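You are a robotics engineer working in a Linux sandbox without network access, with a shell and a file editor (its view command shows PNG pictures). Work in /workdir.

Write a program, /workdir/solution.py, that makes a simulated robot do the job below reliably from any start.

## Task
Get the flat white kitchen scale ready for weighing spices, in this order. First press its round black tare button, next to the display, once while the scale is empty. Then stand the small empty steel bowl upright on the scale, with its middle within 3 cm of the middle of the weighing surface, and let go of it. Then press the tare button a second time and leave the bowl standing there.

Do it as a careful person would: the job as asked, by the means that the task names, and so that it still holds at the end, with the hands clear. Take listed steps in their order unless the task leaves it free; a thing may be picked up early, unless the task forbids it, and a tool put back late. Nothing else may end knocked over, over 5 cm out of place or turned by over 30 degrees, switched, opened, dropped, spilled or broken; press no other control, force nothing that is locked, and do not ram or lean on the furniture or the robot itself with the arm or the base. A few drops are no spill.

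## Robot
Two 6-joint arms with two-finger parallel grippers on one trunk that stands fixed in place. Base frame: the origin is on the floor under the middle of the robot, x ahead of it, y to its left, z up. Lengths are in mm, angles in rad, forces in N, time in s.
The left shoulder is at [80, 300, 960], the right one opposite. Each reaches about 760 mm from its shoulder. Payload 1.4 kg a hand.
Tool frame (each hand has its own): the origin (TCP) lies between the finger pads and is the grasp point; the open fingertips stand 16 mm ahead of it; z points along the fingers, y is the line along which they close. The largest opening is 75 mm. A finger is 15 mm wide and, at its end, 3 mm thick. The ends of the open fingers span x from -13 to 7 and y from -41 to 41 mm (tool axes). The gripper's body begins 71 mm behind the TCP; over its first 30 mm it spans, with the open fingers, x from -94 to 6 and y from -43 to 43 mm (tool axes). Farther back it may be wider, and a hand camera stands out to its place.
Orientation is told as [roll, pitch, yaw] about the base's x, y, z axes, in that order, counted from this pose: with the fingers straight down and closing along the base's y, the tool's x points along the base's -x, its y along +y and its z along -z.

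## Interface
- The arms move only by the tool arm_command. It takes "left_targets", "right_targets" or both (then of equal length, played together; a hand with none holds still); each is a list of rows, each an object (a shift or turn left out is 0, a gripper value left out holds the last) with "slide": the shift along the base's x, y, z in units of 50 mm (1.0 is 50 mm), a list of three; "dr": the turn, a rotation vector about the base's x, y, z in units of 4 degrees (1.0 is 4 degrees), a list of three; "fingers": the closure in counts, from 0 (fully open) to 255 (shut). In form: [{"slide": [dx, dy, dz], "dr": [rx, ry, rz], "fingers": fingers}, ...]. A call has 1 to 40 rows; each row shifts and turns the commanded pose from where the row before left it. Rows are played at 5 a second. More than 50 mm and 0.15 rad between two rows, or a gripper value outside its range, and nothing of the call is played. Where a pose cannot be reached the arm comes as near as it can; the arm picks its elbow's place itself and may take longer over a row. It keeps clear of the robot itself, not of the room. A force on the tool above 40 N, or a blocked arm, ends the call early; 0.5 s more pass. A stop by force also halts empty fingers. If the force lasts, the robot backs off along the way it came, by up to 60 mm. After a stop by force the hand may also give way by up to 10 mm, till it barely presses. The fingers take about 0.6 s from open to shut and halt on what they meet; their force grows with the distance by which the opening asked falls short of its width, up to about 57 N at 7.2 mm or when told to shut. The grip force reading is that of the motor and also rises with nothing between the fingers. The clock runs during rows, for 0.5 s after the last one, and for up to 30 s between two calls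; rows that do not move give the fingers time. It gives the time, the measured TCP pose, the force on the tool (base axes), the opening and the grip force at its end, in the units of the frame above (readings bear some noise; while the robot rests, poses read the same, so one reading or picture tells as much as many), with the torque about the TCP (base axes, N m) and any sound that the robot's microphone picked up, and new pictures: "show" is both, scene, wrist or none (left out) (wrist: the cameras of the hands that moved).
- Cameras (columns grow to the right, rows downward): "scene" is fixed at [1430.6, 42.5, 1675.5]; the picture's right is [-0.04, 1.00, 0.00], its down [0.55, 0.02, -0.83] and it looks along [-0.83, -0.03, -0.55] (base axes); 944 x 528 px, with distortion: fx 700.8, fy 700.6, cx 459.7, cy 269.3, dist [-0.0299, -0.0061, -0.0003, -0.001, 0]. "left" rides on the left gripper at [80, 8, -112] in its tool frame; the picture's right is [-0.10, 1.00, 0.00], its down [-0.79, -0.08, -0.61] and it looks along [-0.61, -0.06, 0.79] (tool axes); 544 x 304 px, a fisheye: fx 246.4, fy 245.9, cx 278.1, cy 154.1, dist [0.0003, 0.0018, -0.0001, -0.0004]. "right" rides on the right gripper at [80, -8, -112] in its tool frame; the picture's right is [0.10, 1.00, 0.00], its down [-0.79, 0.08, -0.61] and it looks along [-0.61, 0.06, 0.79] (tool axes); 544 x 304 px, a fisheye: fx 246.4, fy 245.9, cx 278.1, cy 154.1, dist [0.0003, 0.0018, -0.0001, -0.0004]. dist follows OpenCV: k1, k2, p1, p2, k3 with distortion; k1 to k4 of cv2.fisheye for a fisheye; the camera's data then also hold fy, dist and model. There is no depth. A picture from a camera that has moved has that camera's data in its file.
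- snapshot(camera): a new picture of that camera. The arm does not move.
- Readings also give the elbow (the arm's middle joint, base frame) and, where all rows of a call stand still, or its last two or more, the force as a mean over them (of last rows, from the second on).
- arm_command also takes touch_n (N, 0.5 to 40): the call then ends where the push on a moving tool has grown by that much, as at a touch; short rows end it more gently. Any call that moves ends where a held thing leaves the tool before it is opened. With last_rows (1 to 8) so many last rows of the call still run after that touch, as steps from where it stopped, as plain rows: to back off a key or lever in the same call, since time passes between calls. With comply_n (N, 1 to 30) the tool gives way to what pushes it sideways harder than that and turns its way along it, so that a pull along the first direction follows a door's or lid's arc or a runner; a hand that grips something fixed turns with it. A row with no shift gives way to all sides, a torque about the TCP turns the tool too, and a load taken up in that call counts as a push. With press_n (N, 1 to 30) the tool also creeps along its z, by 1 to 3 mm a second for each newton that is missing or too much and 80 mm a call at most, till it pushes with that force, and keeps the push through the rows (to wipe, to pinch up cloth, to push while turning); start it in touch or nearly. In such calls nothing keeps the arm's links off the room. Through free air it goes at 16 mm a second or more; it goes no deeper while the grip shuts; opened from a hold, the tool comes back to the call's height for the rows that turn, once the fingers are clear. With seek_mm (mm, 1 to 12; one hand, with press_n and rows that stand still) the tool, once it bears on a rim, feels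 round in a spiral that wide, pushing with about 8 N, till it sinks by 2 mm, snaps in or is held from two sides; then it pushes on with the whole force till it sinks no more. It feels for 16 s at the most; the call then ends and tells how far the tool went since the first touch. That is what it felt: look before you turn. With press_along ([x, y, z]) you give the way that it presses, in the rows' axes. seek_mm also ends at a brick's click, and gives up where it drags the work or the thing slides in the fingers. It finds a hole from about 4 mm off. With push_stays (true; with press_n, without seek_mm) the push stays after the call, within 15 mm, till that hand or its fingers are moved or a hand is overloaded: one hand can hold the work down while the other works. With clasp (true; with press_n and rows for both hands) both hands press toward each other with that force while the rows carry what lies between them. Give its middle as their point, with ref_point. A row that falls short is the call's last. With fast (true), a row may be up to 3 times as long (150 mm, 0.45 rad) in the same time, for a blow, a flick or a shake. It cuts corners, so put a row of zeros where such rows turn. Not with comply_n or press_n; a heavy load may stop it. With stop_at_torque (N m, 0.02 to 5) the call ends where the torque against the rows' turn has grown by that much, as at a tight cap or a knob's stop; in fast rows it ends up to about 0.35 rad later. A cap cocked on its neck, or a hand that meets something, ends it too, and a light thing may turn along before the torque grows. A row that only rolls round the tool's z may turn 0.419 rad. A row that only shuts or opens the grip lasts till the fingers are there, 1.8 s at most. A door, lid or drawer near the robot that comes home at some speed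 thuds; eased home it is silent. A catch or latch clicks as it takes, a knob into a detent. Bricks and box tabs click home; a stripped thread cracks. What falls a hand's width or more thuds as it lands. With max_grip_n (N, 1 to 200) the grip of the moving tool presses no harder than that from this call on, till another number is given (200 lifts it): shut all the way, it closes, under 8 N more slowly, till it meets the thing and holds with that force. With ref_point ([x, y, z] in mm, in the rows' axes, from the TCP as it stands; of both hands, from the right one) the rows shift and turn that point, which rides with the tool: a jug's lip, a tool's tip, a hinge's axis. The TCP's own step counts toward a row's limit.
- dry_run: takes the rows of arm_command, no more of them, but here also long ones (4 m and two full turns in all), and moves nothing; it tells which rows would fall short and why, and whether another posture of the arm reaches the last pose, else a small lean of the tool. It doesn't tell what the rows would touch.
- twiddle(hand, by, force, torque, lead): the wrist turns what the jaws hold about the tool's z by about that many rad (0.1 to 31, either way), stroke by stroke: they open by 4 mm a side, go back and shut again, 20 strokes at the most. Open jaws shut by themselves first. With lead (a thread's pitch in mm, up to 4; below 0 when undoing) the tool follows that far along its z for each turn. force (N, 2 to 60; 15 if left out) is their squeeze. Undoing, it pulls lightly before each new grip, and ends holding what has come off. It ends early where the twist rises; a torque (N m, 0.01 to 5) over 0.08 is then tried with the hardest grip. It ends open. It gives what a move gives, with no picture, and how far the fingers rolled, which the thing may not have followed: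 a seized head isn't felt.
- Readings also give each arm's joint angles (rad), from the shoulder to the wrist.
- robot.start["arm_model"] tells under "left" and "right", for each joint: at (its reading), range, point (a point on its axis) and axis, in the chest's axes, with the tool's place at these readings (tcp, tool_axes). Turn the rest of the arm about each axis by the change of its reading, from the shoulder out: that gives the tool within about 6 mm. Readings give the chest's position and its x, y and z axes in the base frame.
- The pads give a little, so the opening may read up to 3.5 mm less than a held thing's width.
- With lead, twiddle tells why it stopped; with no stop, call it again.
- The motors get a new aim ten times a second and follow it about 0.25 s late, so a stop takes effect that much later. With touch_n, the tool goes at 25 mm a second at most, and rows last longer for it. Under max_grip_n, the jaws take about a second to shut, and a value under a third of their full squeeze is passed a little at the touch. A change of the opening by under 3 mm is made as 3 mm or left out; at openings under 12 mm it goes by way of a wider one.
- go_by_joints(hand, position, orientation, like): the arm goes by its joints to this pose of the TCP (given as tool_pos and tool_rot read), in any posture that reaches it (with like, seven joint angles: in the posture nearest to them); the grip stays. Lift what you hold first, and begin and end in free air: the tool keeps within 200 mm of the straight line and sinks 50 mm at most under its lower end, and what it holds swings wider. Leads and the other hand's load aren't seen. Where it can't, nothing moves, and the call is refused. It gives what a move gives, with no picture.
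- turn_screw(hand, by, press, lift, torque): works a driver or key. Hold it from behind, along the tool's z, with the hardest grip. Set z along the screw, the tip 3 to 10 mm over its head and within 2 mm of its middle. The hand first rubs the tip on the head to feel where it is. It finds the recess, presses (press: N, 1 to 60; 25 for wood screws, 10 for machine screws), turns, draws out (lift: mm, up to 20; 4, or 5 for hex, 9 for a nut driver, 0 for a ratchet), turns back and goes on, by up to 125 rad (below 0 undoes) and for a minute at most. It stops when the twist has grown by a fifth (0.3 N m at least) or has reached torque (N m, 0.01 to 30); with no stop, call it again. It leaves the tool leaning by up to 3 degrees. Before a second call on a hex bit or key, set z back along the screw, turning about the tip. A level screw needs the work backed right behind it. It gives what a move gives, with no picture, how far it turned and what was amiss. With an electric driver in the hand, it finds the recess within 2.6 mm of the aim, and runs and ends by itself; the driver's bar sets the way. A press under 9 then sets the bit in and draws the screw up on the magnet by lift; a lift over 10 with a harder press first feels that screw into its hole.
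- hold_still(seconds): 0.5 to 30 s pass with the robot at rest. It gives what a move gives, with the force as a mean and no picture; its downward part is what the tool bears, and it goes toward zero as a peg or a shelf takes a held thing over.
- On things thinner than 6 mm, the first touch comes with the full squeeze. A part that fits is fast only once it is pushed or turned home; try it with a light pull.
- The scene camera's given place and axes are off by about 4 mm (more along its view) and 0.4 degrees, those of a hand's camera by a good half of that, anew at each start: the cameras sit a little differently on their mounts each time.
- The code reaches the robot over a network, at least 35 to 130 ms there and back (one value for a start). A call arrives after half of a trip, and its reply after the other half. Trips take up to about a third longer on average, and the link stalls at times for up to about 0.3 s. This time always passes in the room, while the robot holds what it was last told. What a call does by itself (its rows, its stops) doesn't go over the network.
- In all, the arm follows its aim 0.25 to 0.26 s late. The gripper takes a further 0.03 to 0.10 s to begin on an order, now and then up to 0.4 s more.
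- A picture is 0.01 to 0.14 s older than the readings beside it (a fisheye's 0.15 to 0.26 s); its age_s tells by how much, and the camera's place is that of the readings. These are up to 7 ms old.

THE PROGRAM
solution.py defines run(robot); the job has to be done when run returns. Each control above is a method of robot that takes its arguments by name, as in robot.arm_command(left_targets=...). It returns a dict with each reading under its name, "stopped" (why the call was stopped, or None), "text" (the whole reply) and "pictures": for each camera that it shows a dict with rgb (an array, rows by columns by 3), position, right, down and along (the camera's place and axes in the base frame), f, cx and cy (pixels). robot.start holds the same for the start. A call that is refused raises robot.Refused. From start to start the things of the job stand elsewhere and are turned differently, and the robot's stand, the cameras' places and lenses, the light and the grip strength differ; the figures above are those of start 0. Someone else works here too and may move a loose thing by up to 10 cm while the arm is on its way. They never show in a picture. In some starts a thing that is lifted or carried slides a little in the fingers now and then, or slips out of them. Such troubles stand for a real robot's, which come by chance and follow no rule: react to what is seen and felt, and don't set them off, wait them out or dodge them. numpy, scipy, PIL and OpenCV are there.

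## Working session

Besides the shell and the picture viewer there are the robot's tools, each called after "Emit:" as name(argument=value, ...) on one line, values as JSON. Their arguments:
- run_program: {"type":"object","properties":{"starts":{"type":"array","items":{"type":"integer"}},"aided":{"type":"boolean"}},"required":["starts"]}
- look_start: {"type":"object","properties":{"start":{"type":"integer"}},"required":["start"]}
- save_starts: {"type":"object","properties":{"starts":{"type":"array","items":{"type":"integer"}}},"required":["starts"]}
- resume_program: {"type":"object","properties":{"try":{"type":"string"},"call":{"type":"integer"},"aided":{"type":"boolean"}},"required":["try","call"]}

Start 0 reads:
clock: 0.0
left_tool_pos: [305.1, 299.8, 885.1]
left_tool_rot: [0.005, 0.004, -0.01]
left_contact_force: [-0.5, -0.2, -0.7]
left_torque: [-0.01, 0.03, 0.02]
left_finger_gap: 75.1
left_finger_force: 0.0
left_joint angles: [0.005, 0.138, 0.0, 2.063, 0.942, 1.576, -0.005]
left_elbow: [117.1, 300.0, 1221.1]
right_tool_pos: [305.3, -301.3, 884.3]
right_tool_rot: [0.0, 0.002, 0.0]
right_contact_force: [0.1, 0.3, 0.2]
right_torque: [0.0, -0.03, 0.01]
right_finger_gap: 75.1
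right_finger_force: 0.1
right_joint angles: [-0.005, 0.14, 0.0, 2.065, 0.937, 1.571, -0.005]
right_elbow: [117.1, -300.0, 1221.0]
chest position: [0.1, 0.2, 960.1]
chest axes: [[1.0, 0.0, 0.0], [0.0, 1.0, 0.0], [0.0, 0.0, 1.0]]
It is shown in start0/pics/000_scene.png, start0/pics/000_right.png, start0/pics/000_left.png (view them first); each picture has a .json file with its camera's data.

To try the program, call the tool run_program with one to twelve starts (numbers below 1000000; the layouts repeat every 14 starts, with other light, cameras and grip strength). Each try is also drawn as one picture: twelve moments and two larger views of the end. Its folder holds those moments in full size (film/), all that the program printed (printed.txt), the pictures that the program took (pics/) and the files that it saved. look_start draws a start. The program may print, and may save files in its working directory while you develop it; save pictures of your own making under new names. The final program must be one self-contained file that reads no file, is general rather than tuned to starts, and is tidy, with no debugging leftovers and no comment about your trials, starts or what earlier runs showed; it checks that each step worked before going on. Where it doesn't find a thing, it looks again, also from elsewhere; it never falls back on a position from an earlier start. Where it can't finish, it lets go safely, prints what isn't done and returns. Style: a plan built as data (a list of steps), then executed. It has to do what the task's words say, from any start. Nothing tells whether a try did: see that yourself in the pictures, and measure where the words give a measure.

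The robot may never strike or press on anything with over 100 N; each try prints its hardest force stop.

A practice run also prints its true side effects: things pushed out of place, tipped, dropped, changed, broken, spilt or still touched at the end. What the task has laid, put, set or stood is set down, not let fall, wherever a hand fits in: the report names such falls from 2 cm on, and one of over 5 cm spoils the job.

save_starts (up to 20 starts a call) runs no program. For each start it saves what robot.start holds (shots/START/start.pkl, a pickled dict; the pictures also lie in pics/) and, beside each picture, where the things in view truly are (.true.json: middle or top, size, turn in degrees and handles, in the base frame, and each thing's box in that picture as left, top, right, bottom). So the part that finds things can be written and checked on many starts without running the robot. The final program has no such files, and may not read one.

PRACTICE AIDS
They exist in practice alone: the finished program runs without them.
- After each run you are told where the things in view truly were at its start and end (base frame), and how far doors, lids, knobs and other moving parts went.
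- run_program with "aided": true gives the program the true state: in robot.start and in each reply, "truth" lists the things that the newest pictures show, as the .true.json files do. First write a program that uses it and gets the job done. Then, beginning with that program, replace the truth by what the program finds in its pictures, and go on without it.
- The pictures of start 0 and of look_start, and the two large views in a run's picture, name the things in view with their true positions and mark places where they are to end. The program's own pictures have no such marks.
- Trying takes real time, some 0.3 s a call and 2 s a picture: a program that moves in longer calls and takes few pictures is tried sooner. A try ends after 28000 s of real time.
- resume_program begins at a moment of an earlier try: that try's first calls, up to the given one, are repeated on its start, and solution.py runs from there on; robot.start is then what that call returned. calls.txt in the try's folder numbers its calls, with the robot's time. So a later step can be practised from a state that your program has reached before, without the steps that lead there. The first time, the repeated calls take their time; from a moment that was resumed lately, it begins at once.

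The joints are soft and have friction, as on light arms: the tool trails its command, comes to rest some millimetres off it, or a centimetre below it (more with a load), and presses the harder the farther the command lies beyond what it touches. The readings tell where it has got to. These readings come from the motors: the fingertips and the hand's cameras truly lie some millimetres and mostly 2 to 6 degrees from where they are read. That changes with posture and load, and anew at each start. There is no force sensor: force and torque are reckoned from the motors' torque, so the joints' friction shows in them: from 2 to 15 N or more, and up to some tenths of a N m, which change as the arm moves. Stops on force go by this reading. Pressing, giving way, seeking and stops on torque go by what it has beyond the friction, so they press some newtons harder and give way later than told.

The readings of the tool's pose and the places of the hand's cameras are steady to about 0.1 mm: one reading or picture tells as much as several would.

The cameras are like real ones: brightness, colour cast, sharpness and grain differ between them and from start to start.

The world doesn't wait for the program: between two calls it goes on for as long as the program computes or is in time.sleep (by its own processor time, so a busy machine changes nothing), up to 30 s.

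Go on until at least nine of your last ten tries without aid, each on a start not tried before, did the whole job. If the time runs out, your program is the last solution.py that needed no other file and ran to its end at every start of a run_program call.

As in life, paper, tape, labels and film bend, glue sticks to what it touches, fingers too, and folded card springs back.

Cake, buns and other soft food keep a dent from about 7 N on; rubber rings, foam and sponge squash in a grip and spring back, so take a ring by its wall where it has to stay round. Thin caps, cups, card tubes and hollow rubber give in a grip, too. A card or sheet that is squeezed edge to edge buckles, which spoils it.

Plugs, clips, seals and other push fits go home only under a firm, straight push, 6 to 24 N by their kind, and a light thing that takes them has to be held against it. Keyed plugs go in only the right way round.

```bash
cd /workdir; ls -laR . | head -50; cat start0/pics/*.json
```

```text
.:
total 16
drwxr-xr-x  4 agent agent 4096 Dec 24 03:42 .
drwxr-xr-x 22 root  root  4096 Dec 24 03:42 ..
drwxr-xr-x  2 agent agent 4096 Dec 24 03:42 pics
drwxr-xr-x  3 agent agent 4096 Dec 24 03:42 start0

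./pics:
total 8
drwxr-xr-x 2 agent agent 4096 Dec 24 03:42 .
drwxr-xr-x 4 agent agent 4096 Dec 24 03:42 ..

./start0:
total 12
drwxr-xr-x 3 agent agent 4096 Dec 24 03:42 .
drwxr-xr-x 4 agent agent 4096 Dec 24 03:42 ..
drwxr-xr-x 2 agent agent 4096 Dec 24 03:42 pics

./start0/pics:
total 1124
drwxr-xr-x 2 agent agent   4096 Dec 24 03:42 .
drwxr-xr-x 3 agent agent   4096 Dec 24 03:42 ..
-rw-r--r-- 1 agent agent    271 Jan  1  1970 000_left.json
-rw-r--r-- 1 agent agent 221341 Jan  1  1970 000_left.png
-rw-r--r-- 1 agent agent    274 Jan  1  1970 000_right.json
-rw-r--r-- 1 agent agent 222899 Jan  1  1970 000_right.png
-rw-r--r-- 1 agent agent    275 Jan  1  1970 000_scene.json
-rw-r--r-- 1 agent agent 678338 Jan  1  1970 000_scene.png
{"position": [225.2, 307.9, 997.4], "right": [0.107, 0.9943, 0.005], "down": [0.7887, -0.0879, 0.6086], "along": [0.6055, -0.0611, -0.7935], "f": 246.4, "cx": 278.1, "cy": 154.1, "fy": 245.9, "dist": [0.0003, 0.0018, -0.0001, -0.0004], "model": "fisheye", "age_s": 0.212}{"position": [225.5, -310.5, 996.2], "right": [-0.0986, 0.9951, -0.0005], "down": [0.7888, 0.0785, 0.6097], "along": [0.6067, 0.0596, -0.7926], "f": 246.4, "cx": 278.1, "cy": 154.1, "fy": 245.9, "dist": [0.0003, 0.0018, -0.0001, -0.0004], "model": "fisheye", "age_s": 0.228}{"position": [1430.6, 42.5, 1675.5], "right": [-0.0369, 0.9993, 0.0], "down": [0.5505, 0.0203, -0.8346], "along": [-0.834, -0.0308, -0.5509], "f": 700.8, "cx": 459.7, "cy": 269.3, "fy": 700.6, "dist": [-0.0299, -0.0061, -0.0003, -0.001, 0], "model": "radial", "age_s": 0.023}
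```

View /workdir/start0/pics/000_scene.png

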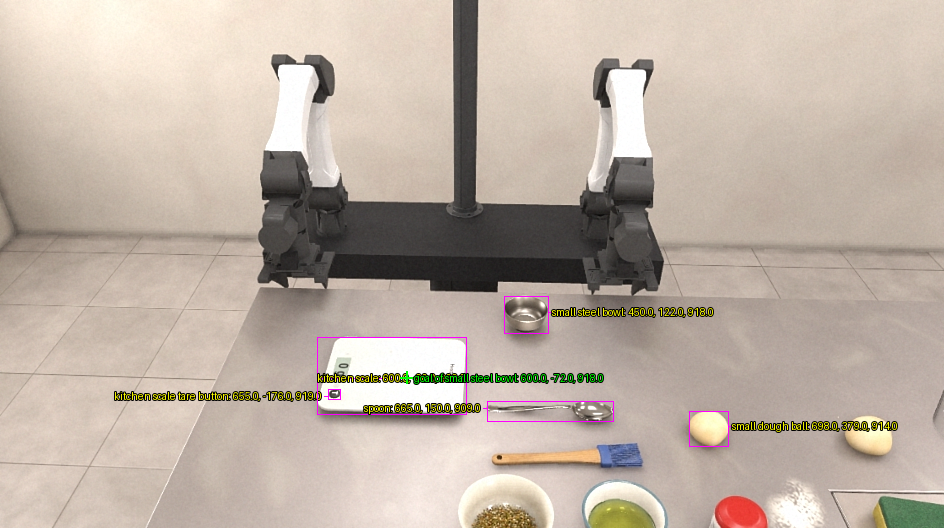

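View /workdir/start0/pics/000_right.png

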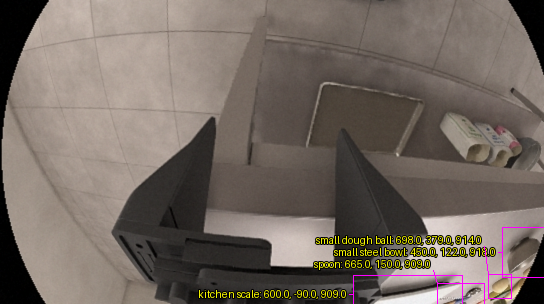

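View /workdir/start0/pics/000_left.png

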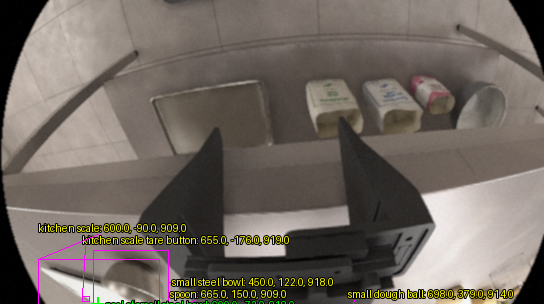

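Emit:
save_starts(starts=[0,1,2,3,4,5,6,7,8,9,10,11,12,13,14,15,16,17,18,19])

```text
shots/0: start.pkl, pics/000_scene.true.json, pics/000_right.true.json, pics/000_left.true.json
shots/1: start.pkl, pics/000_scene.true.json, pics/000_right.true.json, pics/000_left.true.json
shots/2: start.pkl, pics/000_scene.true.json, pics/000_right.true.json, pics/000_left.true.json
shots/3: start.pkl, pics/000_scene.true.json, pics/000_right.true.json, pics/000_left.true.json
shots/4: start.pkl, pics/000_scene.true.json, pics/000_right.true.json, pics/000_left.true.json
shots/5: start.pkl, pics/000_scene.true.json, pics/000_right.true.json, pics/000_left.true.json
shots/6: start.pkl, pics/000_scene.true.json, pics/000_right.true.json, pics/000_left.true.json
shots/7: start.pkl, pics/000_scene.true.json, pics/000_right.true.json, pics/000_left.true.json
shots/8: start.pkl, pics/000_scene.true.json, pics/000_right.true.json, pics/000_left.true.json
shots/9: start.pkl, pics/000_scene.true.json, pics/000_right.true.json, pics/000_left.true.json
shots/10: start.pkl, pics/000_scene.true.json, pics/000_right.true.json, pics/000_left.true.json
shots/11: start.pkl, pics/000_scene.true.json, pics/000_right.true.json, pics/000_left.true.json
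shots/12: start.pkl, pics/000_scene.true.json, pics/000_right.true.json, pics/000_left.true.json
shots/13: start.pkl, pics/000_scene.true.json, pics/000_right.true.json, pics/000_left.true.json
shots/14: start.pkl, pics/000_scene.true.json, pics/000_right.true.json, pics/000_left.true.json
shots/15: start.pkl, pics/000_scene.true.json, pics/000_right.true.json, pics/000_left.true.json
shots/16: start.pkl, pics/000_scene.true.json, pics/000_right.true.json, pics/000_left.true.json
shots/17: start.pkl, pics/000_scene.true.json, pics/000_right.true.json, pics/000_left.true.json
shots/18: start.pkl, pics/000_scene.true.json, pics/000_right.true.json, pics/000_left.true.json
shots/19: start.pkl, pics/000_scene.true.json, pics/000_right.true.json, pics/000_left.true.json
```

```bash
cd /workdir; ls -R shots | head -40; cat shots/0/pics/*scene.true.json; python3 -c "import cv2,scipy,numpy,sys;print(cv2.__version__,scipy.__version__,numpy.__version__,sys.version)"; nproc; free -g; pip list 2>/dev/null
```

```text
shots:
0
1
10
11
12
13
14
15
16
17
18
19
2
3
4
5
6
7
8
9

shots/0:
pics
start.pkl

shots/0/pics:
000_left.json
000_left.png
000_left.true.json
000_right.json
000_right.png
000_right.true.json
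000_scene.json
000_scene.png
000_scene.true.json

shots/1:
pics
start.pkl
{"time_s": 0.0, "things": [{"name": "kitchen scale tare button", "centre": [655.0, -176.0, 919.0], "handles": [[655.0, -176.0, 921.0]], "moves": "slides", "axis": [0.0, 0.0, -1.0], "now": -0.0, "shut_open": [0.0, 2.0], "box": [328, 389, 340, 399]}, {"name": "small steel bowl", "centre": [450.0, 122.0, 918.0], "size": [76.0, 74.0, 37.0], "yaw": -20.0, "tilt": 0, "foot_top_z": [900.0, 937.0], "box": [504, 296, 548, 333]}, {"name": "kitchen scale pan", "top": [600.0, -72.0, 918.0], "size": [146.0, 140.0], "yaw": 0.0}, {"name": "kitchen scale", "centre": [600.0, -90.0, 909.0], "size": [170.0, 220.0, 18.0], "yaw": 0.0, "tilt": 0, "foot_top_z": [900.0, 918.0], "box": [317, 337, 466, 414]}, {"name": "spoon", "centre": [665.0, 150.0, 909.0], "size": [189.0, 39.0, 18.0], "yaw": 86.0, "tilt": 0, "foot_top_z": [900.0, 918.0], "handles": [[663.0, 124.0, 908.0]], "box": [487, 401, 613, 421]}, {"name": "small dough ball", "centre": [698.0, 379.0, 914.0], "corners": [[694.0, 407.0, 910.0], [674.0, 380.0, 914.0], [700.0, 353.0, 914.0], [729.0, 379.0, 915.0]], "top_z": 935.0, "box": [689, 411, 728, 446]}]}4.12.0 1.16.1 2.3.5 3.13.15 (main, Aug  5 2026, 12:25:43) [GCC 15.3.0]
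2
               total        used        free      shared  buff/cache   available
Mem:               3           0           3           0           0           3
Swap:              0           0           0
```

```bash
cd /workdir; cat > tools_list.py <<'E'
import json,pickle,numpy as np,sys
for s in range(20):
    st=pickle.load(open(f'shots/{s}/start.pkl','rb'))
    t=json.load(open(f'shots/{s}/pics/000_scene.true.json'))
    c=st['pictures']['scene']
    print(s,np.round(c['position']),np.round(c['along'],2),c['f'],c['rgb'].shape,st['left_tool_pos'],st['right_tool_pos'],st['chest position'])
    for th in t['things']:
        print('    ',{k:v for k,v in th.items() if k not in('box','corners','moves','axis')})
E
python3 tools_list.py; python3 -c "
import pickle
st=pickle.load(open('shots/0/start.pkl','rb'))
for k,v in st.items():
    if k!='pictures': print(k,v)
print({k:v for k,v in st['pictures']['left'].items() if k!='rgb'})
"
```

```text
0 [1431.   42. 1676.] [-0.83 -0.03 -0.55] 700.8 (528, 944, 3) [305.1, 299.8, 885.1] [305.3, -301.3, 884.3] [0.1, 0.2, 960.1]
     {'name': 'kitchen scale tare button', 'centre': [655.0, -176.0, 919.0], 'handles': [[655.0, -176.0, 921.0]], 'now': -0.0, 'shut_open': [0.0, 2.0]}
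     {'name': 'small steel bowl', 'centre': [450.0, 122.0, 918.0], 'size': [76.0, 74.0, 37.0], 'yaw': -20.0, 'tilt': 0, 'foot_top_z': [900.0, 937.0]}
     {'name': 'kitchen scale pan', 'top': [600.0, -72.0, 918.0], 'size': [146.0, 140.0], 'yaw': 0.0}
     {'name': 'kitchen scale', 'centre': [600.0, -90.0, 909.0], 'size': [170.0, 220.0, 18.0], 'yaw': 0.0, 'tilt': 0, 'foot_top_z': [900.0, 918.0]}
     {'name': 'spoon', 'centre': [665.0, 150.0, 909.0], 'size': [189.0, 39.0, 18.0], 'yaw': 86.0, 'tilt': 0, 'foot_top_z': [900.0, 918.0], 'handles': [[663.0, 124.0, 908.0]]}
     {'name': 'small dough ball', 'centre': [698.0, 379.0, 914.0], 'top_z': 935.0}
1 [ 764. -540. 1603.] [-0.33  0.7  -0.63] 681.8 (528, 944, 3) [305.6, 297.8, 884.8] [306.0, -300.4, 884.4] [0.1, -0.1, 960.1]
     {'name': 'kitchen scale tare button', 'centre': [655.0, -76.0, 919.0], 'handles': [[655.0, -76.0, 921.0]], 'now': -0.0, 'shut_open': [0.0, 2.0]}
     {'name': 'small steel bowl', 'centre': [470.0, 318.0, 918.0], 'size': [76.0, 74.0, 37.0], 'yaw': -125.0, 'tilt': 0, 'foot_top_z': [900.0, 937.0]}
     {'name': 'kitchen scale pan', 'top': [600.0, 28.0, 918.0], 'size': [146.0, 140.0], 'yaw': 0.0}
     {'name': 'spoon', 'centre': [665.0, 250.0, 909.0], 'size': [189.0, 39.0, 18.0], 'yaw': 86.0, 'tilt': 0, 'foot_top_z': [900.0, 918.0], 'handles': [[663.0, 224.0, 908.0]]}
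     {'name': 'kitchen scale', 'centre': [600.0, 10.0, 909.0], 'size': [170.0, 220.0, 18.0], 'yaw': 0.0, 'tilt': 0, 'foot_top_z': [900.0, 918.0]}
     {'name': 'small dough ball', 'centre': [698.0, 479.0, 914.0], 'top_z': 935.0}
     {'name': 'pastry brush', 'centre': [755.0, 270.0, 906.0], 'size': [206.0, 36.0, 11.0], 'yaw': 94.0, 'tilt': 0, 'foot_top_z': [900.0, 911.0], 'handles': [[758.0, 231.0, 905.0]]}
2 [ 211.  486. 1683.] [ 0.28 -0.53 -0.8 ] 520.6 (528, 944, 3) [308.8, 299.7, 885.6] [303.2, -303.2, 884.6] [0.1, 0.1, 960.0]
     {'name': 'kitchen scale tare button', 'centre': [655.0, -126.0, 919.0], 'handles': [[655.0, -126.0, 921.0]], 'now': -0.0, 'shut_open': [0.0, 2.0]}
     {'name': 'small steel bowl', 'centre': [495.0, 159.0, 918.0], 'size': [76.0, 74.0, 37.0], 'yaw': 126.0, 'tilt': 0, 'foot_top_z': [900.0, 937.0]}
     {'name': 'kitchen scale pan', 'top': [600.0, -22.0, 918.0], 'size': [146.0, 140.0], 'yaw': 0.0}
     {'name': 'spoon', 'centre': [665.0, 200.0, 909.0], 'size': [189.0, 39.0, 18.0], 'yaw': 86.0, 'tilt': 0, 'foot_top_z': [900.0, 918.0], 'handles': [[663.0, 174.0, 908.0]]}
     {'name': 'kitchen scale', 'centre': [600.0, -40.0, 909.0], 'size': [170.0, 220.0, 18.0], 'yaw': 0.0, 'tilt': 0, 'foot_top_z': [900.0, 918.0]}
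     {'name': 'small dough ball', 'centre': [698.0, 429.0, 914.0], 'top_z': 935.0}
3 [-117. -760. 1761.] [ 0.41  0.64 -0.65] 700.8 (528, 944, 3) [302.1, 298.2, 888.5] [306.4, -302.8, 884.6] [-0.0, -0.1, 960.1]
     {'name': 'kitchen scale tare button', 'centre': [655.0, -76.0, 919.0], 'handles': [[655.0, -76.0, 921.0]], 'now': -0.0, 'shut_open': [0.0, 2.0]}
     {'name': 'small steel bowl', 'centre': [412.0, 208.0, 918.0], 'size': [76.0, 74.0, 37.0], 'yaw': -94.0, 'tilt': 0, 'foot_top_z': [900.0, 937.0]}
     {'name': 'kitchen scale pan', 'top': [600.0, 28.0, 918.0], 'size': [146.0, 140.0], 'yaw': 0.0}
     {'name': 'spoon', 'centre': [665.0, 250.0, 909.0], 'size': [189.0, 39.0, 18.0], 'yaw': 86.0, 'tilt': 0, 'foot_top_z': [900.0, 918.0], 'handles': [[663.0, 224.0, 908.0]]}
     {'name': 'kitchen scale', 'centre': [600.0, 10.0, 909.0], 'size': [170.0, 220.0, 18.0], 'yaw': 0.0, 'tilt': 0, 'foot_top_z': [900.0, 918.0]}
     {'name': 'small dough ball', 'centre': [698.0, 479.0, 914.0], 'top_z': 935.0}
4 [ 129.  357. 1738.] [ 0.45 -0.41 -0.79] 645.8 (528, 944, 3) [303.2, 302.1, 891.9] [306.8, -299.8, 884.5] [-0.0, -0.0, 959.9]
     {'name': 'kitchen scale tare button', 'centre': [655.0, -176.0, 919.0], 'handles': [[655.0, -176.0, 921.0]], 'now': -0.0, 'shut_open': [0.0, 2.0]}
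     {'name': 'small steel bowl', 'centre': [567.0, 261.0, 918.0], 'size': [76.0, 74.0, 37.0], 'yaw': 56.0, 'tilt': 0, 'foot_top_z': [900.0, 937.0]}
     {'name': 'kitchen scale pan', 'top': [600.0, -72.0, 918.0], 'size': [146.0, 140.0], 'yaw': 0.0}
     {'name': 'kitchen scale', 'centre': [600.0, -90.0, 909.0], 'size': [170.0, 220.0, 18.0], 'yaw': 0.0, 'tilt': 0, 'foot_top_z': [900.0, 918.0]}
     {'name': 'spoon', 'centre': [665.0, 150.0, 909.0], 'size': [189.0, 39.0, 18.0], 'yaw': 86.0, 'tilt': 0, 'foot_top_z': [900.0, 918.0], 'handles': [[663.0, 124.0, 908.0]]}
     {'name': 'small dough ball', 'centre': [698.0, 379.0, 914.0], 'top_z': 935.0}
5 [ 700. -523. 1660.] [-0.26  0.62 -0.74] 651.2 (528, 944, 3) [302.6, 300.4, 892.7] [305.6, -301.1, 884.3] [0.1, 0.1, 960.0]
     {'name': 'kitchen scale tare button', 'centre': [655.0, -176.0, 919.0], 'handles': [[655.0, -176.0, 921.0]], 'now': -0.0, 'shut_open': [0.0, 2.0]}
     {'name': 'small steel bowl', 'centre': [507.0, 151.0, 918.0], 'size': [76.0, 74.0, 37.0], 'yaw': -146.0, 'tilt': 0, 'foot_top_z': [900.0, 937.0]}
     {'name': 'kitchen scale pan', 'top': [600.0, -72.0, 918.0], 'size': [146.0, 140.0], 'yaw': 0.0}
     {'name': 'kitchen scale', 'centre': [600.0, -90.0, 909.0], 'size': [170.0, 220.0, 18.0], 'yaw': 0.0, 'tilt': 0, 'foot_top_z': [900.0, 918.0]}
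     {'name': 'spoon', 'centre': [665.0, 150.0, 909.0], 'size': [189.0, 39.0, 18.0], 'yaw': 86.0, 'tilt': 0, 'foot_top_z': [900.0, 918.0], 'handles': [[663.0, 124.0, 908.0]]}
     {'name': 'small dough ball', 'centre': [698.0, 379.0, 914.0], 'top_z': 935.0}
6 [ 180. -452. 1705.] [ 0.34  0.5  -0.8 ] 483.8 (528, 944, 3) [310.9, 299.3, 887.7] [306.7, -299.9, 884.6] [-0.1, -0.0, 959.8]
     {'name': 'kitchen scale tare button', 'centre': [655.0, -126.0, 919.0], 'handles': [[655.0, -126.0, 921.0]], 'now': -0.0, 'shut_open': [0.0, 2.0]}
     {'name': 'small steel bowl', 'centre': [530.0, 319.0, 918.0], 'size': [76.0, 74.0, 37.0], 'yaw': 85.0, 'tilt': 0, 'foot_top_z': [900.0, 937.0]}
     {'name': 'kitchen scale pan', 'top': [600.0, -22.0, 918.0], 'size': [146.0, 140.0], 'yaw': 0.0}
     {'name': 'spoon', 'centre': [665.0, 200.0, 909.0], 'size': [189.0, 39.0, 18.0], 'yaw': 86.0, 'tilt': 0, 'foot_top_z': [900.0, 918.0], 'handles': [[663.0, 174.0, 908.0]]}
     {'name': 'kitchen scale', 'centre': [600.0, -40.0, 909.0], 'size': [170.0, 220.0, 18.0], 'yaw': 0.0, 'tilt': 0, 'foot_top_z': [900.0, 918.0]}
     {'name': 'small dough ball', 'centre': [698.0, 429.0, 914.0], 'top_z': 935.0}
     {'name': 'pastry brush', 'centre': [755.0, 220.0, 906.0], 'size': [206.0, 36.0, 11.0], 'yaw': 94.0, 'tilt': 0, 'foot_top_z': [900.0, 911.0], 'handles': [[758.0, 181.0, 905.0]]}
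7 [ 794.  638. 1496.] [-0.41 -0.69 -0.6 ] 665.6 (528, 944, 3) [306.6, 299.0, 885.2] [306.1, -297.3, 884.9] [0.2, -0.0, 960.0]
     {'name': 'kitchen scale tare button', 'centre': [655.0, -176.0, 919.0], 'handles': [[655.0, -176.0, 921.0]], 'now': -0.0, 'shut_open': [0.0, 2.0]}
     {'name': 'small steel bowl', 'centre': [534.0, 253.0, 918.0], 'size': [76.0, 74.0, 37.0], 'yaw': -1.0, 'tilt': 0, 'foot_top_z': [900.0, 937.0]}
     {'name': 'kitchen scale pan', 'top': [600.0, -72.0, 918.0], 'size': [146.0, 140.0], 'yaw': 0.0}
     {'name': 'kitchen scale', 'centre': [600.0, -90.0, 909.0], 'size': [170.0, 220.0, 18.0], 'yaw': 0.0, 'tilt': 0, 'foot_top_z': [900.0, 918.0]}
     {'name': 'spoon', 'centre': [665.0, 150.0, 909.0], 'size': [189.0, 39.0, 18.0], 'yaw': 86.0, 'tilt': 0, 'foot_top_z': [900.0, 918.0], 'handles': [[663.0, 124.0, 908.0]]}
     {'name': 'small dough ball', 'centre': [698.0, 379.0, 914.0], 'top_z': 935.0}
8 [  28. -590. 1663.] [ 0.35  0.54 -0.76] 553.8 (528, 944, 3) [306.2, 301.7, 1032.8] [236.6, -464.5, 1034.3] [-0.2, 0.1, 960.0]
     {'name': 'kitchen scale tare button', 'centre': [605.0, -176.0, 919.0], 'handles': [[605.0, -176.0, 921.0]], 'now': -0.0, 'shut_open': [0.0, 2.0]}
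     {'name': 'small steel bowl', 'centre': [414.0, 81.0, 918.0], 'size': [76.0, 74.0, 37.0], 'yaw': -16.0, 'tilt': 0, 'foot_top_z': [900.0, 937.0]}
     {'name': 'kitchen scale pan', 'top': [550.0, -72.0, 918.0], 'size': [146.0, 140.0], 'yaw': 0.0}
     {'name': 'spoon', 'centre': [615.0, 150.0, 909.0], 'size': [189.0, 39.0, 18.0], 'yaw': 86.0, 'tilt': 0, 'foot_top_z': [900.0, 918.0], 'handles': [[613.0, 124.0, 908.0]]}
     {'name': 'small dough ball', 'centre': [648.0, 379.0, 914.0], 'top_z': 935.0}
     {'name': 'pastry brush', 'centre': [705.0, 170.0, 906.0], 'size': [206.0, 36.0, 11.0], 'yaw': 94.0, 'tilt': 0, 'foot_top_z': [900.0, 911.0], 'handles': [[708.0, 131.0, 905.0]]}
9 [ 532.  720. 1488.] [-0.1  -0.82 -0.57] 685.9 (528, 944, 3) [304.8, 300.7, 887.8] [305.4, -300.0, 884.5] [-0.0, -0.0, 959.9]
     {'name': 'kitchen scale tare button', 'centre': [655.0, -126.0, 919.0], 'handles': [[655.0, -126.0, 921.0]], 'now': -0.0, 'shut_open': [0.0, 2.0]}
     {'name': 'small steel bowl', 'centre': [547.0, 211.0, 918.0], 'size': [76.0, 74.0, 37.0], 'yaw': 34.0, 'tilt': 0, 'foot_top_z': [900.0, 937.0]}
     {'name': 'kitchen scale pan', 'top': [600.0, -22.0, 918.0], 'size': [146.0, 140.0], 'yaw': 0.0}
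     {'name': 'spoon', 'centre': [665.0, 200.0, 909.0], 'size': [189.0, 39.0, 18.0], 'yaw': 86.0, 'tilt': 0, 'foot_top_z': [900.0, 918.0], 'handles': [[663.0, 174.0, 908.0]]}
     {'name': 'kitchen scale', 'centre': [600.0, -40.0, 909.0], 'size': [170.0, 220.0, 18.0], 'yaw': 0.0, 'tilt': 0, 'foot_top_z': [900.0, 918.0]}
     {'name': 'small dough ball', 'centre': [698.0, 429.0, 914.0], 'top_z': 935.0}
10 [ 149.  448. 1682.] [ 0.29 -0.53 -0.8 ] 503.7 (528, 944, 3) [305.6, 299.9, 884.6] [307.0, -300.2, 884.1] [-0.1, -0.0, 959.9]
     {'name': 'kitchen scale tare button', 'centre': [655.0, -176.0, 919.0], 'handles': [[655.0, -176.0, 921.0]], 'now': -0.0, 'shut_open': [0.0, 2.0]}
     {'name': 'small steel bowl', 'centre': [437.0, 34.0, 918.0], 'size': [76.0, 74.0, 37.0], 'yaw': -46.0, 'tilt': 0, 'foot_top_z': [900.0, 937.0]}
     {'name': 'kitchen scale pan', 'top': [600.0, -72.0, 918.0], 'size': [146.0, 140.0], 'yaw': 0.0}
     {'name': 'kitchen scale', 'centre': [600.0, -90.0, 909.0], 'size': [170.0, 220.0, 18.0], 'yaw': 0.0, 'tilt': 0, 'foot_top_z': [900.0, 918.0]}
     {'name': 'spoon', 'centre': [665.0, 150.0, 909.0], 'size': [189.0, 39.0, 18.0], 'yaw': 86.0, 'tilt': 0, 'foot_top_z': [900.0, 918.0], 'handles': [[663.0, 124.0, 908.0]]}
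     {'name': 'small dough ball', 'centre': [698.0, 379.0, 914.0], 'top_z': 935.0}
11 [  52. -599. 1984.] [ 0.27  0.49 -0.83] 700.8 (528, 944, 3) [301.5, 298.3, 887.5] [307.0, -299.9, 884.6] [0.1, -0.0, 960.1]
     {'name': 'kitchen scale tare button', 'centre': [655.0, -126.0, 919.0], 'handles': [[655.0, -126.0, 921.0]], 'now': -0.0, 'shut_open': [0.0, 2.0]}
     {'name': 'small steel bowl', 'centre': [393.0, 195.0, 918.0], 'size': [76.0, 74.0, 37.0], 'yaw': 33.0, 'tilt': 0, 'foot_top_z': [900.0, 937.0]}
     {'name': 'kitchen scale pan', 'top': [600.0, -22.0, 918.0], 'size': [146.0, 140.0], 'yaw': 0.0}
     {'name': 'spoon', 'centre': [665.0, 200.0, 909.0], 'size': [189.0, 39.0, 18.0], 'yaw': 86.0, 'tilt': 0, 'foot_top_z': [900.0, 918.0], 'handles': [[663.0, 174.0, 908.0]]}
     {'name': 'kitchen scale', 'centre': [600.0, -40.0, 909.0], 'size': [170.0, 220.0, 18.0], 'yaw': 0.0, 'tilt': 0, 'foot_top_z': [900.0, 918.0]}
     {'name': 'small dough ball', 'centre': [698.0, 429.0, 914.0], 'top_z': 935.0}
12 [ 113.  512. 1617.] [ 0.4  -0.54 -0.74] 538.4 (528, 944, 3) [304.2, 300.0, 888.4] [306.2, -300.3, 884.5] [-0.1, 0.0, 960.0]
     {'name': 'kitchen scale tare button', 'centre': [655.0, -76.0, 919.0], 'handles': [[655.0, -76.0, 921.0]], 'now': -0.0, 'shut_open': [0.0, 2.0]}
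     {'name': 'small steel bowl', 'centre': [524.0, 255.0, 918.0], 'size': [76.0, 74.0, 37.0], 'yaw': 56.0, 'tilt': 0, 'foot_top_z': [900.0, 937.0]}
     {'name': 'kitchen scale pan', 'top': [600.0, 28.0, 918.0], 'size': [146.0, 140.0], 'yaw': 0.0}
     {'name': 'spoon', 'centre': [665.0, 250.0, 909.0], 'size': [189.0, 39.0, 18.0], 'yaw': 86.0, 'tilt': 0, 'foot_top_z': [900.0, 918.0], 'handles': [[663.0, 224.0, 908.0]]}
     {'name': 'kitchen scale', 'centre': [600.0, 10.0, 909.0], 'size': [170.0, 220.0, 18.0], 'yaw': 0.0, 'tilt': 0, 'foot_top_z': [900.0, 918.0]}
     {'name': 'small dough ball', 'centre': [698.0, 479.0, 914.0], 'top_z': 935.0}
13 [ 690. -506. 1668.] [-0.25  0.65 -0.72] 631.5 (528, 944, 3) [307.7, 298.4, 885.5] [306.5, -300.2, 884.7] [0.0, 0.0, 960.0]
     {'name': 'kitchen scale tare button', 'centre': [655.0, -126.0, 919.0], 'handles': [[655.0, -126.0, 921.0]], 'now': -0.0, 'shut_open': [0.0, 2.0]}
     {'name': 'small steel bowl', 'centre': [479.0, 289.0, 918.0], 'size': [76.0, 74.0, 37.0], 'yaw': 80.0, 'tilt': 0, 'foot_top_z': [900.0, 937.0]}
     {'name': 'kitchen scale pan', 'top': [600.0, -22.0, 918.0], 'size': [146.0, 140.0], 'yaw': 0.0}
     {'name': 'spoon', 'centre': [665.0, 200.0, 909.0], 'size': [189.0, 39.0, 18.0], 'yaw': 86.0, 'tilt': 0, 'foot_top_z': [900.0, 918.0], 'handles': [[663.0, 174.0, 908.0]]}
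     {'name': 'kitchen scale', 'centre': [600.0, -40.0, 909.0], 'size': [170.0, 220.0, 18.0], 'yaw': 0.0, 'tilt': 0, 'foot_top_z': [900.0, 918.0]}
     {'name': 'small dough ball', 'centre': [698.0, 429.0, 914.0], 'top_z': 935.0}
14 [ 880. -529. 1502.] [-0.5   0.63 -0.6 ] 632.3 (528, 944, 3) [304.2, 301.2, 884.9] [303.3, -299.9, 884.5] [-0.1, 0.1, 959.9]
     {'name': 'kitchen scale tare button', 'centre': [655.0, -176.0, 919.0], 'handles': [[655.0, -176.0, 921.0]], 'now': -0.0, 'shut_open': [0.0, 2.0]}
     {'name': 'small steel bowl', 'centre': [450.0, 122.0, 918.0], 'size': [76.0, 74.0, 37.0], 'yaw': -20.0, 'tilt': 0, 'foot_top_z': [900.0, 937.0]}
     {'name': 'kitchen scale pan', 'top': [600.0, -72.0, 918.0], 'size': [146.0, 140.0], 'yaw': 0.0}
     {'name': 'kitchen scale', 'centre': [600.0, -90.0, 909.0], 'size': [170.0, 220.0, 18.0], 'yaw': 0.0, 'tilt': 0, 'foot_top_z': [900.0, 918.0]}
     {'name': 'spoon', 'centre': [665.0, 150.0, 909.0], 'size': [189.0, 39.0, 18.0], 'yaw': 86.0, 'tilt': 0, 'foot_top_z': [900.0, 918.0], 'handles': [[663.0, 124.0, 908.0]]}
     {'name': 'small dough ball', 'centre': [698.0, 379.0, 914.0], 'top_z': 935.0}
15 [1106. -240. 1526.] [-0.73  0.38 -0.58] 682.5 (528, 944, 3) [305.6, 302.6, 885.1] [306.1, -300.8, 884.3] [0.0, 0.3, 959.8]
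     {'name': 'kitchen scale tare button', 'centre': [655.0, -76.0, 919.0], 'handles': [[655.0, -76.0, 921.0]], 'now': -0.0, 'shut_open': [0.0, 2.0]}
     {'name': 'small steel bowl', 'centre': [470.0, 318.0, 918.0], 'size': [76.0, 74.0, 37.0], 'yaw': -125.0, 'tilt': 0, 'foot_top_z': [900.0, 937.0]}
     {'name': 'kitchen scale pan', 'top': [600.0, 28.0, 918.0], 'size': [146.0, 140.0], 'yaw': 0.0}
     {'name': 'spoon', 'centre': [665.0, 250.0, 909.0], 'size': [189.0, 39.0, 18.0], 'yaw': 86.0, 'tilt': 0, 'foot_top_z': [900.0, 918.0], 'handles': [[663.0, 224.0, 908.0]]}
     {'name': 'kitchen scale', 'centre': [600.0, 10.0, 909.0], 'size': [170.0, 220.0, 18.0], 'yaw': 0.0, 'tilt': 0, 'foot_top_z': [900.0, 918.0]}
     {'name': 'small dough ball', 'centre': [698.0, 479.0, 914.0], 'top_z': 935.0}
     {'name': 'pastry brush', 'centre': [755.0, 270.0, 906.0], 'size': [206.0, 36.0, 11.0], 'yaw': 94.0, 'tilt': 0, 'foot_top_z': [900.0, 911.0], 'handles': [[758.0, 231.0, 905.0]]}
16 [ 850. -405. 1666.] [-0.45  0.5  -0.74] 643.1 (528, 944, 3) [308.9, 299.4, 885.8] [303.4, -300.7, 884.7] [0.0, 0.1, 960.1]
     {'name': 'kitchen scale tare button', 'centre': [655.0, -126.0, 919.0], 'handles': [[655.0, -126.0, 921.0]], 'now': -0.0, 'shut_open': [0.0, 2.0]}
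     {'name': 'small steel bowl', 'centre': [495.0, 159.0, 918.0], 'size': [76.0, 74.0, 37.0], 'yaw': 126.0, 'tilt': 0, 'foot_top_z': [900.0, 937.0]}
     {'name': 'kitchen scale pan', 'top': [600.0, -22.0, 918.0], 'size': [146.0, 140.0], 'yaw': 0.0}
     {'name': 'spoon', 'centre': [665.0, 200.0, 909.0], 'size': [189.0, 39.0, 18.0], 'yaw': 86.0, 'tilt': 0, 'foot_top_z': [900.0, 918.0], 'handles': [[663.0, 174.0, 908.0]]}
     {'name': 'kitchen scale', 'centre': [600.0, -40.0, 909.0], 'size': [170.0, 220.0, 18.0], 'yaw': 0.0, 'tilt': 0, 'foot_top_z': [900.0, 918.0]}
     {'name': 'small dough ball', 'centre': [698.0, 429.0, 914.0], 'top_z': 935.0}
17 [ 378. -710. 1449.] [ 0.08  0.89 -0.44] 700.8 (528, 944, 3) [303.0, 300.1, 889.1] [306.3, -297.9, 884.7] [0.1, -0.1, 959.7]
     {'name': 'kitchen scale tare button', 'centre': [655.0, -76.0, 919.0], 'handles': [[655.0, -76.0, 921.0]], 'now': -0.0, 'shut_open': [0.0, 2.0]}
     {'name': 'small steel bowl', 'centre': [412.0, 208.0, 918.0], 'size': [76.0, 74.0, 37.0], 'yaw': -94.0, 'tilt': 0, 'foot_top_z': [900.0, 937.0]}
     {'name': 'kitchen scale pan', 'top': [600.0, 28.0, 918.0], 'size': [146.0, 140.0], 'yaw': 0.0}
     {'name': 'spoon', 'centre': [665.0, 250.0, 909.0], 'size': [189.0, 39.0, 18.0], 'yaw': 86.0, 'tilt': 0, 'foot_top_z': [900.0, 918.0], 'handles': [[663.0, 224.0, 908.0]]}
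     {'name': 'kitchen scale', 'centre': [600.0, 10.0, 909.0], 'size': [170.0, 220.0, 18.0], 'yaw': 0.0, 'tilt': 0, 'foot_top_z': [900.0, 918.0]}
     {'name': 'small dough ball', 'centre': [698.0, 479.0, 914.0], 'top_z': 935.0}
18 [ 221. -589. 1598.] [ 0.31  0.64 -0.7 ] 499.1 (528, 944, 3) [302.4, 302.4, 890.5] [307.1, -303.2, 884.4] [0.1, 0.0, 960.0]
     {'name': 'kitchen scale tare button', 'centre': [655.0, -176.0, 919.0], 'handles': [[655.0, -176.0, 921.0]], 'now': -0.0, 'shut_open': [0.0, 2.0]}
     {'name': 'small steel bowl', 'centre': [567.0, 261.0, 918.0], 'size': [76.0, 74.0, 37.0], 'yaw': 56.0, 'tilt': 0, 'foot_top_z': [900.0, 937.0]}
     {'name': 'kitchen scale pan', 'top': [600.0, -72.0, 918.0], 'size': [146.0, 140.0], 'yaw': 0.0}
     {'name': 'kitchen scale', 'centre': [600.0, -90.0, 909.0], 'size': [170.0, 220.0, 18.0], 'yaw': 0.0, 'tilt': 0, 'foot_top_z': [900.0, 918.0]}
     {'name': 'spoon', 'centre': [665.0, 150.0, 909.0], 'size': [189.0, 39.0, 18.0], 'yaw': 86.0, 'tilt': 0, 'foot_top_z': [900.0, 918.0], 'handles': [[663.0, 124.0, 908.0]]}
     {'name': 'small dough ball', 'centre': [698.0, 379.0, 914.0], 'top_z': 935.0}
19 [1156.  -79. 1513.] [-0.81  0.07 -0.58] 700.8 (528, 944, 3) [302.2, 300.1, 892.6] [305.8, -301.1, 884.3] [0.1, -0.1, 960.1]
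     {'name': 'kitchen scale tare button', 'centre': [655.0, -176.0, 919.0], 'handles': [[655.0, -176.0, 921.0]], 'now': -0.0, 'shut_open': [0.0, 2.0]}
     {'name': 'small steel bowl', 'centre': [507.0, 151.0, 918.0], 'size': [76.0, 74.0, 37.0], 'yaw': -146.0, 'tilt': 0, 'foot_top_z': [900.0, 937.0]}
     {'name': 'kitchen scale pan', 'top': [600.0, -72.0, 918.0], 'size': [146.0, 140.0], 'yaw': 0.0}
     {'name': 'kitchen scale', 'centre': [600.0, -90.0, 909.0], 'size': [170.0, 220.0, 18.0], 'yaw': 0.0, 'tilt': 0, 'foot_top_z': [900.0, 918.0]}
     {'name': 'spoon', 'centre': [665.0, 150.0, 909.0], 'size': [189.0, 39.0, 18.0], 'yaw': 86.0, 'tilt': 0, 'foot_top_z': [900.0, 918.0], 'handles': [[663.0, 124.0, 908.0]]}
     {'name': 'small dough ball', 'centre': [698.0, 379.0, 914.0], 'top_z': 935.0}
stopped None
text clock: 0.0
left_tool_pos: [305.1, 299.8, 885.1]
left_tool_rot: [0.005, 0.004, -0.01]
left_contact_force: [-0.5, -0.2, -0.7]
left_torque: [-0.01, 0.03, 0.02]
left_finger_gap: 75.1
left_finger_force: 0.0
left_joint angles: [0.005, 0.138, 0.0, 2.063, 0.942, 1.576, -0.005]
left_elbow: [117.1, 300.0, 1221.1]
right_tool_pos: [305.3, -301.3, 884.3]
right_tool_rot: [0.0, 0.002, 0.0]
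right_contact_force: [0.1, 0.3, 0.2]
right_torque: [0.0, -0.03, 0.01]
right_finger_gap: 75.1
right_finger_force: 0.1
right_joint angles: [-0.005, 0.14, 0.0, 2.065, 0.937, 1.571, -0.005]
right_elbow: [117.1, -300.0, 1221.0]
chest position: [0.1, 0.2, 960.1]
chest axes: [[1.0, 0.0, 0.0], [0.0, 1.0, 0.0], [0.0, 0.0, 1.0]]
clock 0.0
left_tool_pos [305.1, 299.8, 885.1]
left_tool_rot [0.005, 0.004, -0.01]
left_contact_force [-0.5, -0.2, -0.7]
left_torque [-0.01, 0.03, 0.02]
left_finger_gap 75.1
left_finger_force 0.0
left_joint angles [0.005, 0.138, 0.0, 2.063, 0.942, 1.576, -0.005]
left_elbow [117.1, 300.0, 1221.1]
right_tool_pos [305.3, -301.3, 884.3]
right_tool_rot [0.0, 0.002, 0.0]
right_contact_force [0.1, 0.3, 0.2]
right_torque [0.0, -0.03, 0.01]
right_finger_gap 75.1
right_finger_force 0.1
right_joint angles [-0.005, 0.14, 0.0, 2.065, 0.937, 1.571, -0.005]
right_elbow [117.1, -300.0, 1221.0]
chest position [0.1, 0.2, 960.1]
chest axes [[1.0, 0.0, 0.0], [0.0, 1.0, 0.0], [0.0, 0.0, 1.0]]
arm_model {'left': {'at': [0.00559, 0.13875, 0.0, 2.06368, 0.94213, 1.5769, -0.00436], 'range': [[-2.58309, 3.01942], [-1.53589, 2.05949], [0.0, 0.0], [0.03491, 3.05433], [-1.53589, 1.53589], [0.03491, 3.10669], [-2.05949, 2.05949]], 'point': [[60.0, 300.0, -40.9], [80.0, 299.9, 0.0], [80.0, 299.9, 0.0], [116.5, 299.7, 261.5], [349.7, 298.4, 165.2], [389.0, 298.2, 91.1], [349.3, 298.6, 55.9]], 'axis': [[0.0, 0.0, -1.0], [0.0055, 1.0, 0.0], [0.0, 0.0, 0.0], [0.0055, 1.0, 0.0], [0.0055, 1.0, 0.0], [1.0, -0.0055, -0.0029], [0.0029, -0.0061, 1.0]], 'slides': [False, False, False, False, False, False, False], 'tcp': [305.0, 299.9, -74.9], 'tool_axes': [[-0.9999, 0.0099, 0.003], [0.01, 0.9999, 0.0061], [-0.0029, 0.0061, -1.0]]}, 'right': {'at': [-0.00471, 0.1398, 0.0, 2.06542, 0.93811, 1.57097,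 -0.00524], 'range': [[-2.58309, 3.01942], [-1.53589, 2.05949], [0.0, 0.0], [0.03491, 3.05433], [-1.53589, 1.53589], [0.03491, 3.10669], [-2.05949, 2.05949]], 'point': [[60.0, -300.0, -40.9], [80.0, -300.1, 0.0], [80.0, -300.1, 0.0], [116.8, -300.2, 261.4], [349.7, -301.4, 164.6], [389.0, -301.6, 90.5], [349.5, -301.4, 55.3]], 'axis': [[0.0, 0.0, 1.0], [0.0048, 1.0, 0.0], [0.0, 0.0, 0.0], [0.0048, 1.0, 0.0], [0.0048, 1.0, 0.0], [-1.0, 0.0048, 0.0017], [-0.0017, -0.0002, -1.0]], 'slides': [False, False, False, False, False, False, False], 'tcp': [305.3, -301.4, -75.7], 'tool_axes': [[-1.0, -0.0004, 0.0017], [-0.0004, 1.0, -0.0002], [-0.0017, -0.0002, -1.0]]}}
{'position': array([225.2, 307.9, 997.4]), 'right': array([0.107 , 0.9943, 0.005 ]), 'down': array([ 0.7887, -0.0879,  0.6086]), 'along': array([ 0.6055, -0.0611, -0.7935]), 'f': 246.4, 'cx': 278.1, 'cy': 154.1, 'fy': 245.9, 'dist': array([ 0.0003,  0.0018, -0.0001, -0.0004]), 'model': 'fisheye', 'age_s': 0.212}
```

```bash
cd /workdir; mkdir -p my; python3 -c "
import cv2,numpy as np
for g in range(4):
    ims=[cv2.imread(f'shots/{s}/pics/000_scene.png') for s in range(g*4,g*4+4)]
    ims=[cv2.resize(i,(944,528)) for i in ims]
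    cv2.imwrite(f'my/m{g}.png',np.vstack([np.hstack(ims[:2]),np.hstack(ims[2:])]))
"
```

```text
(no output)
```

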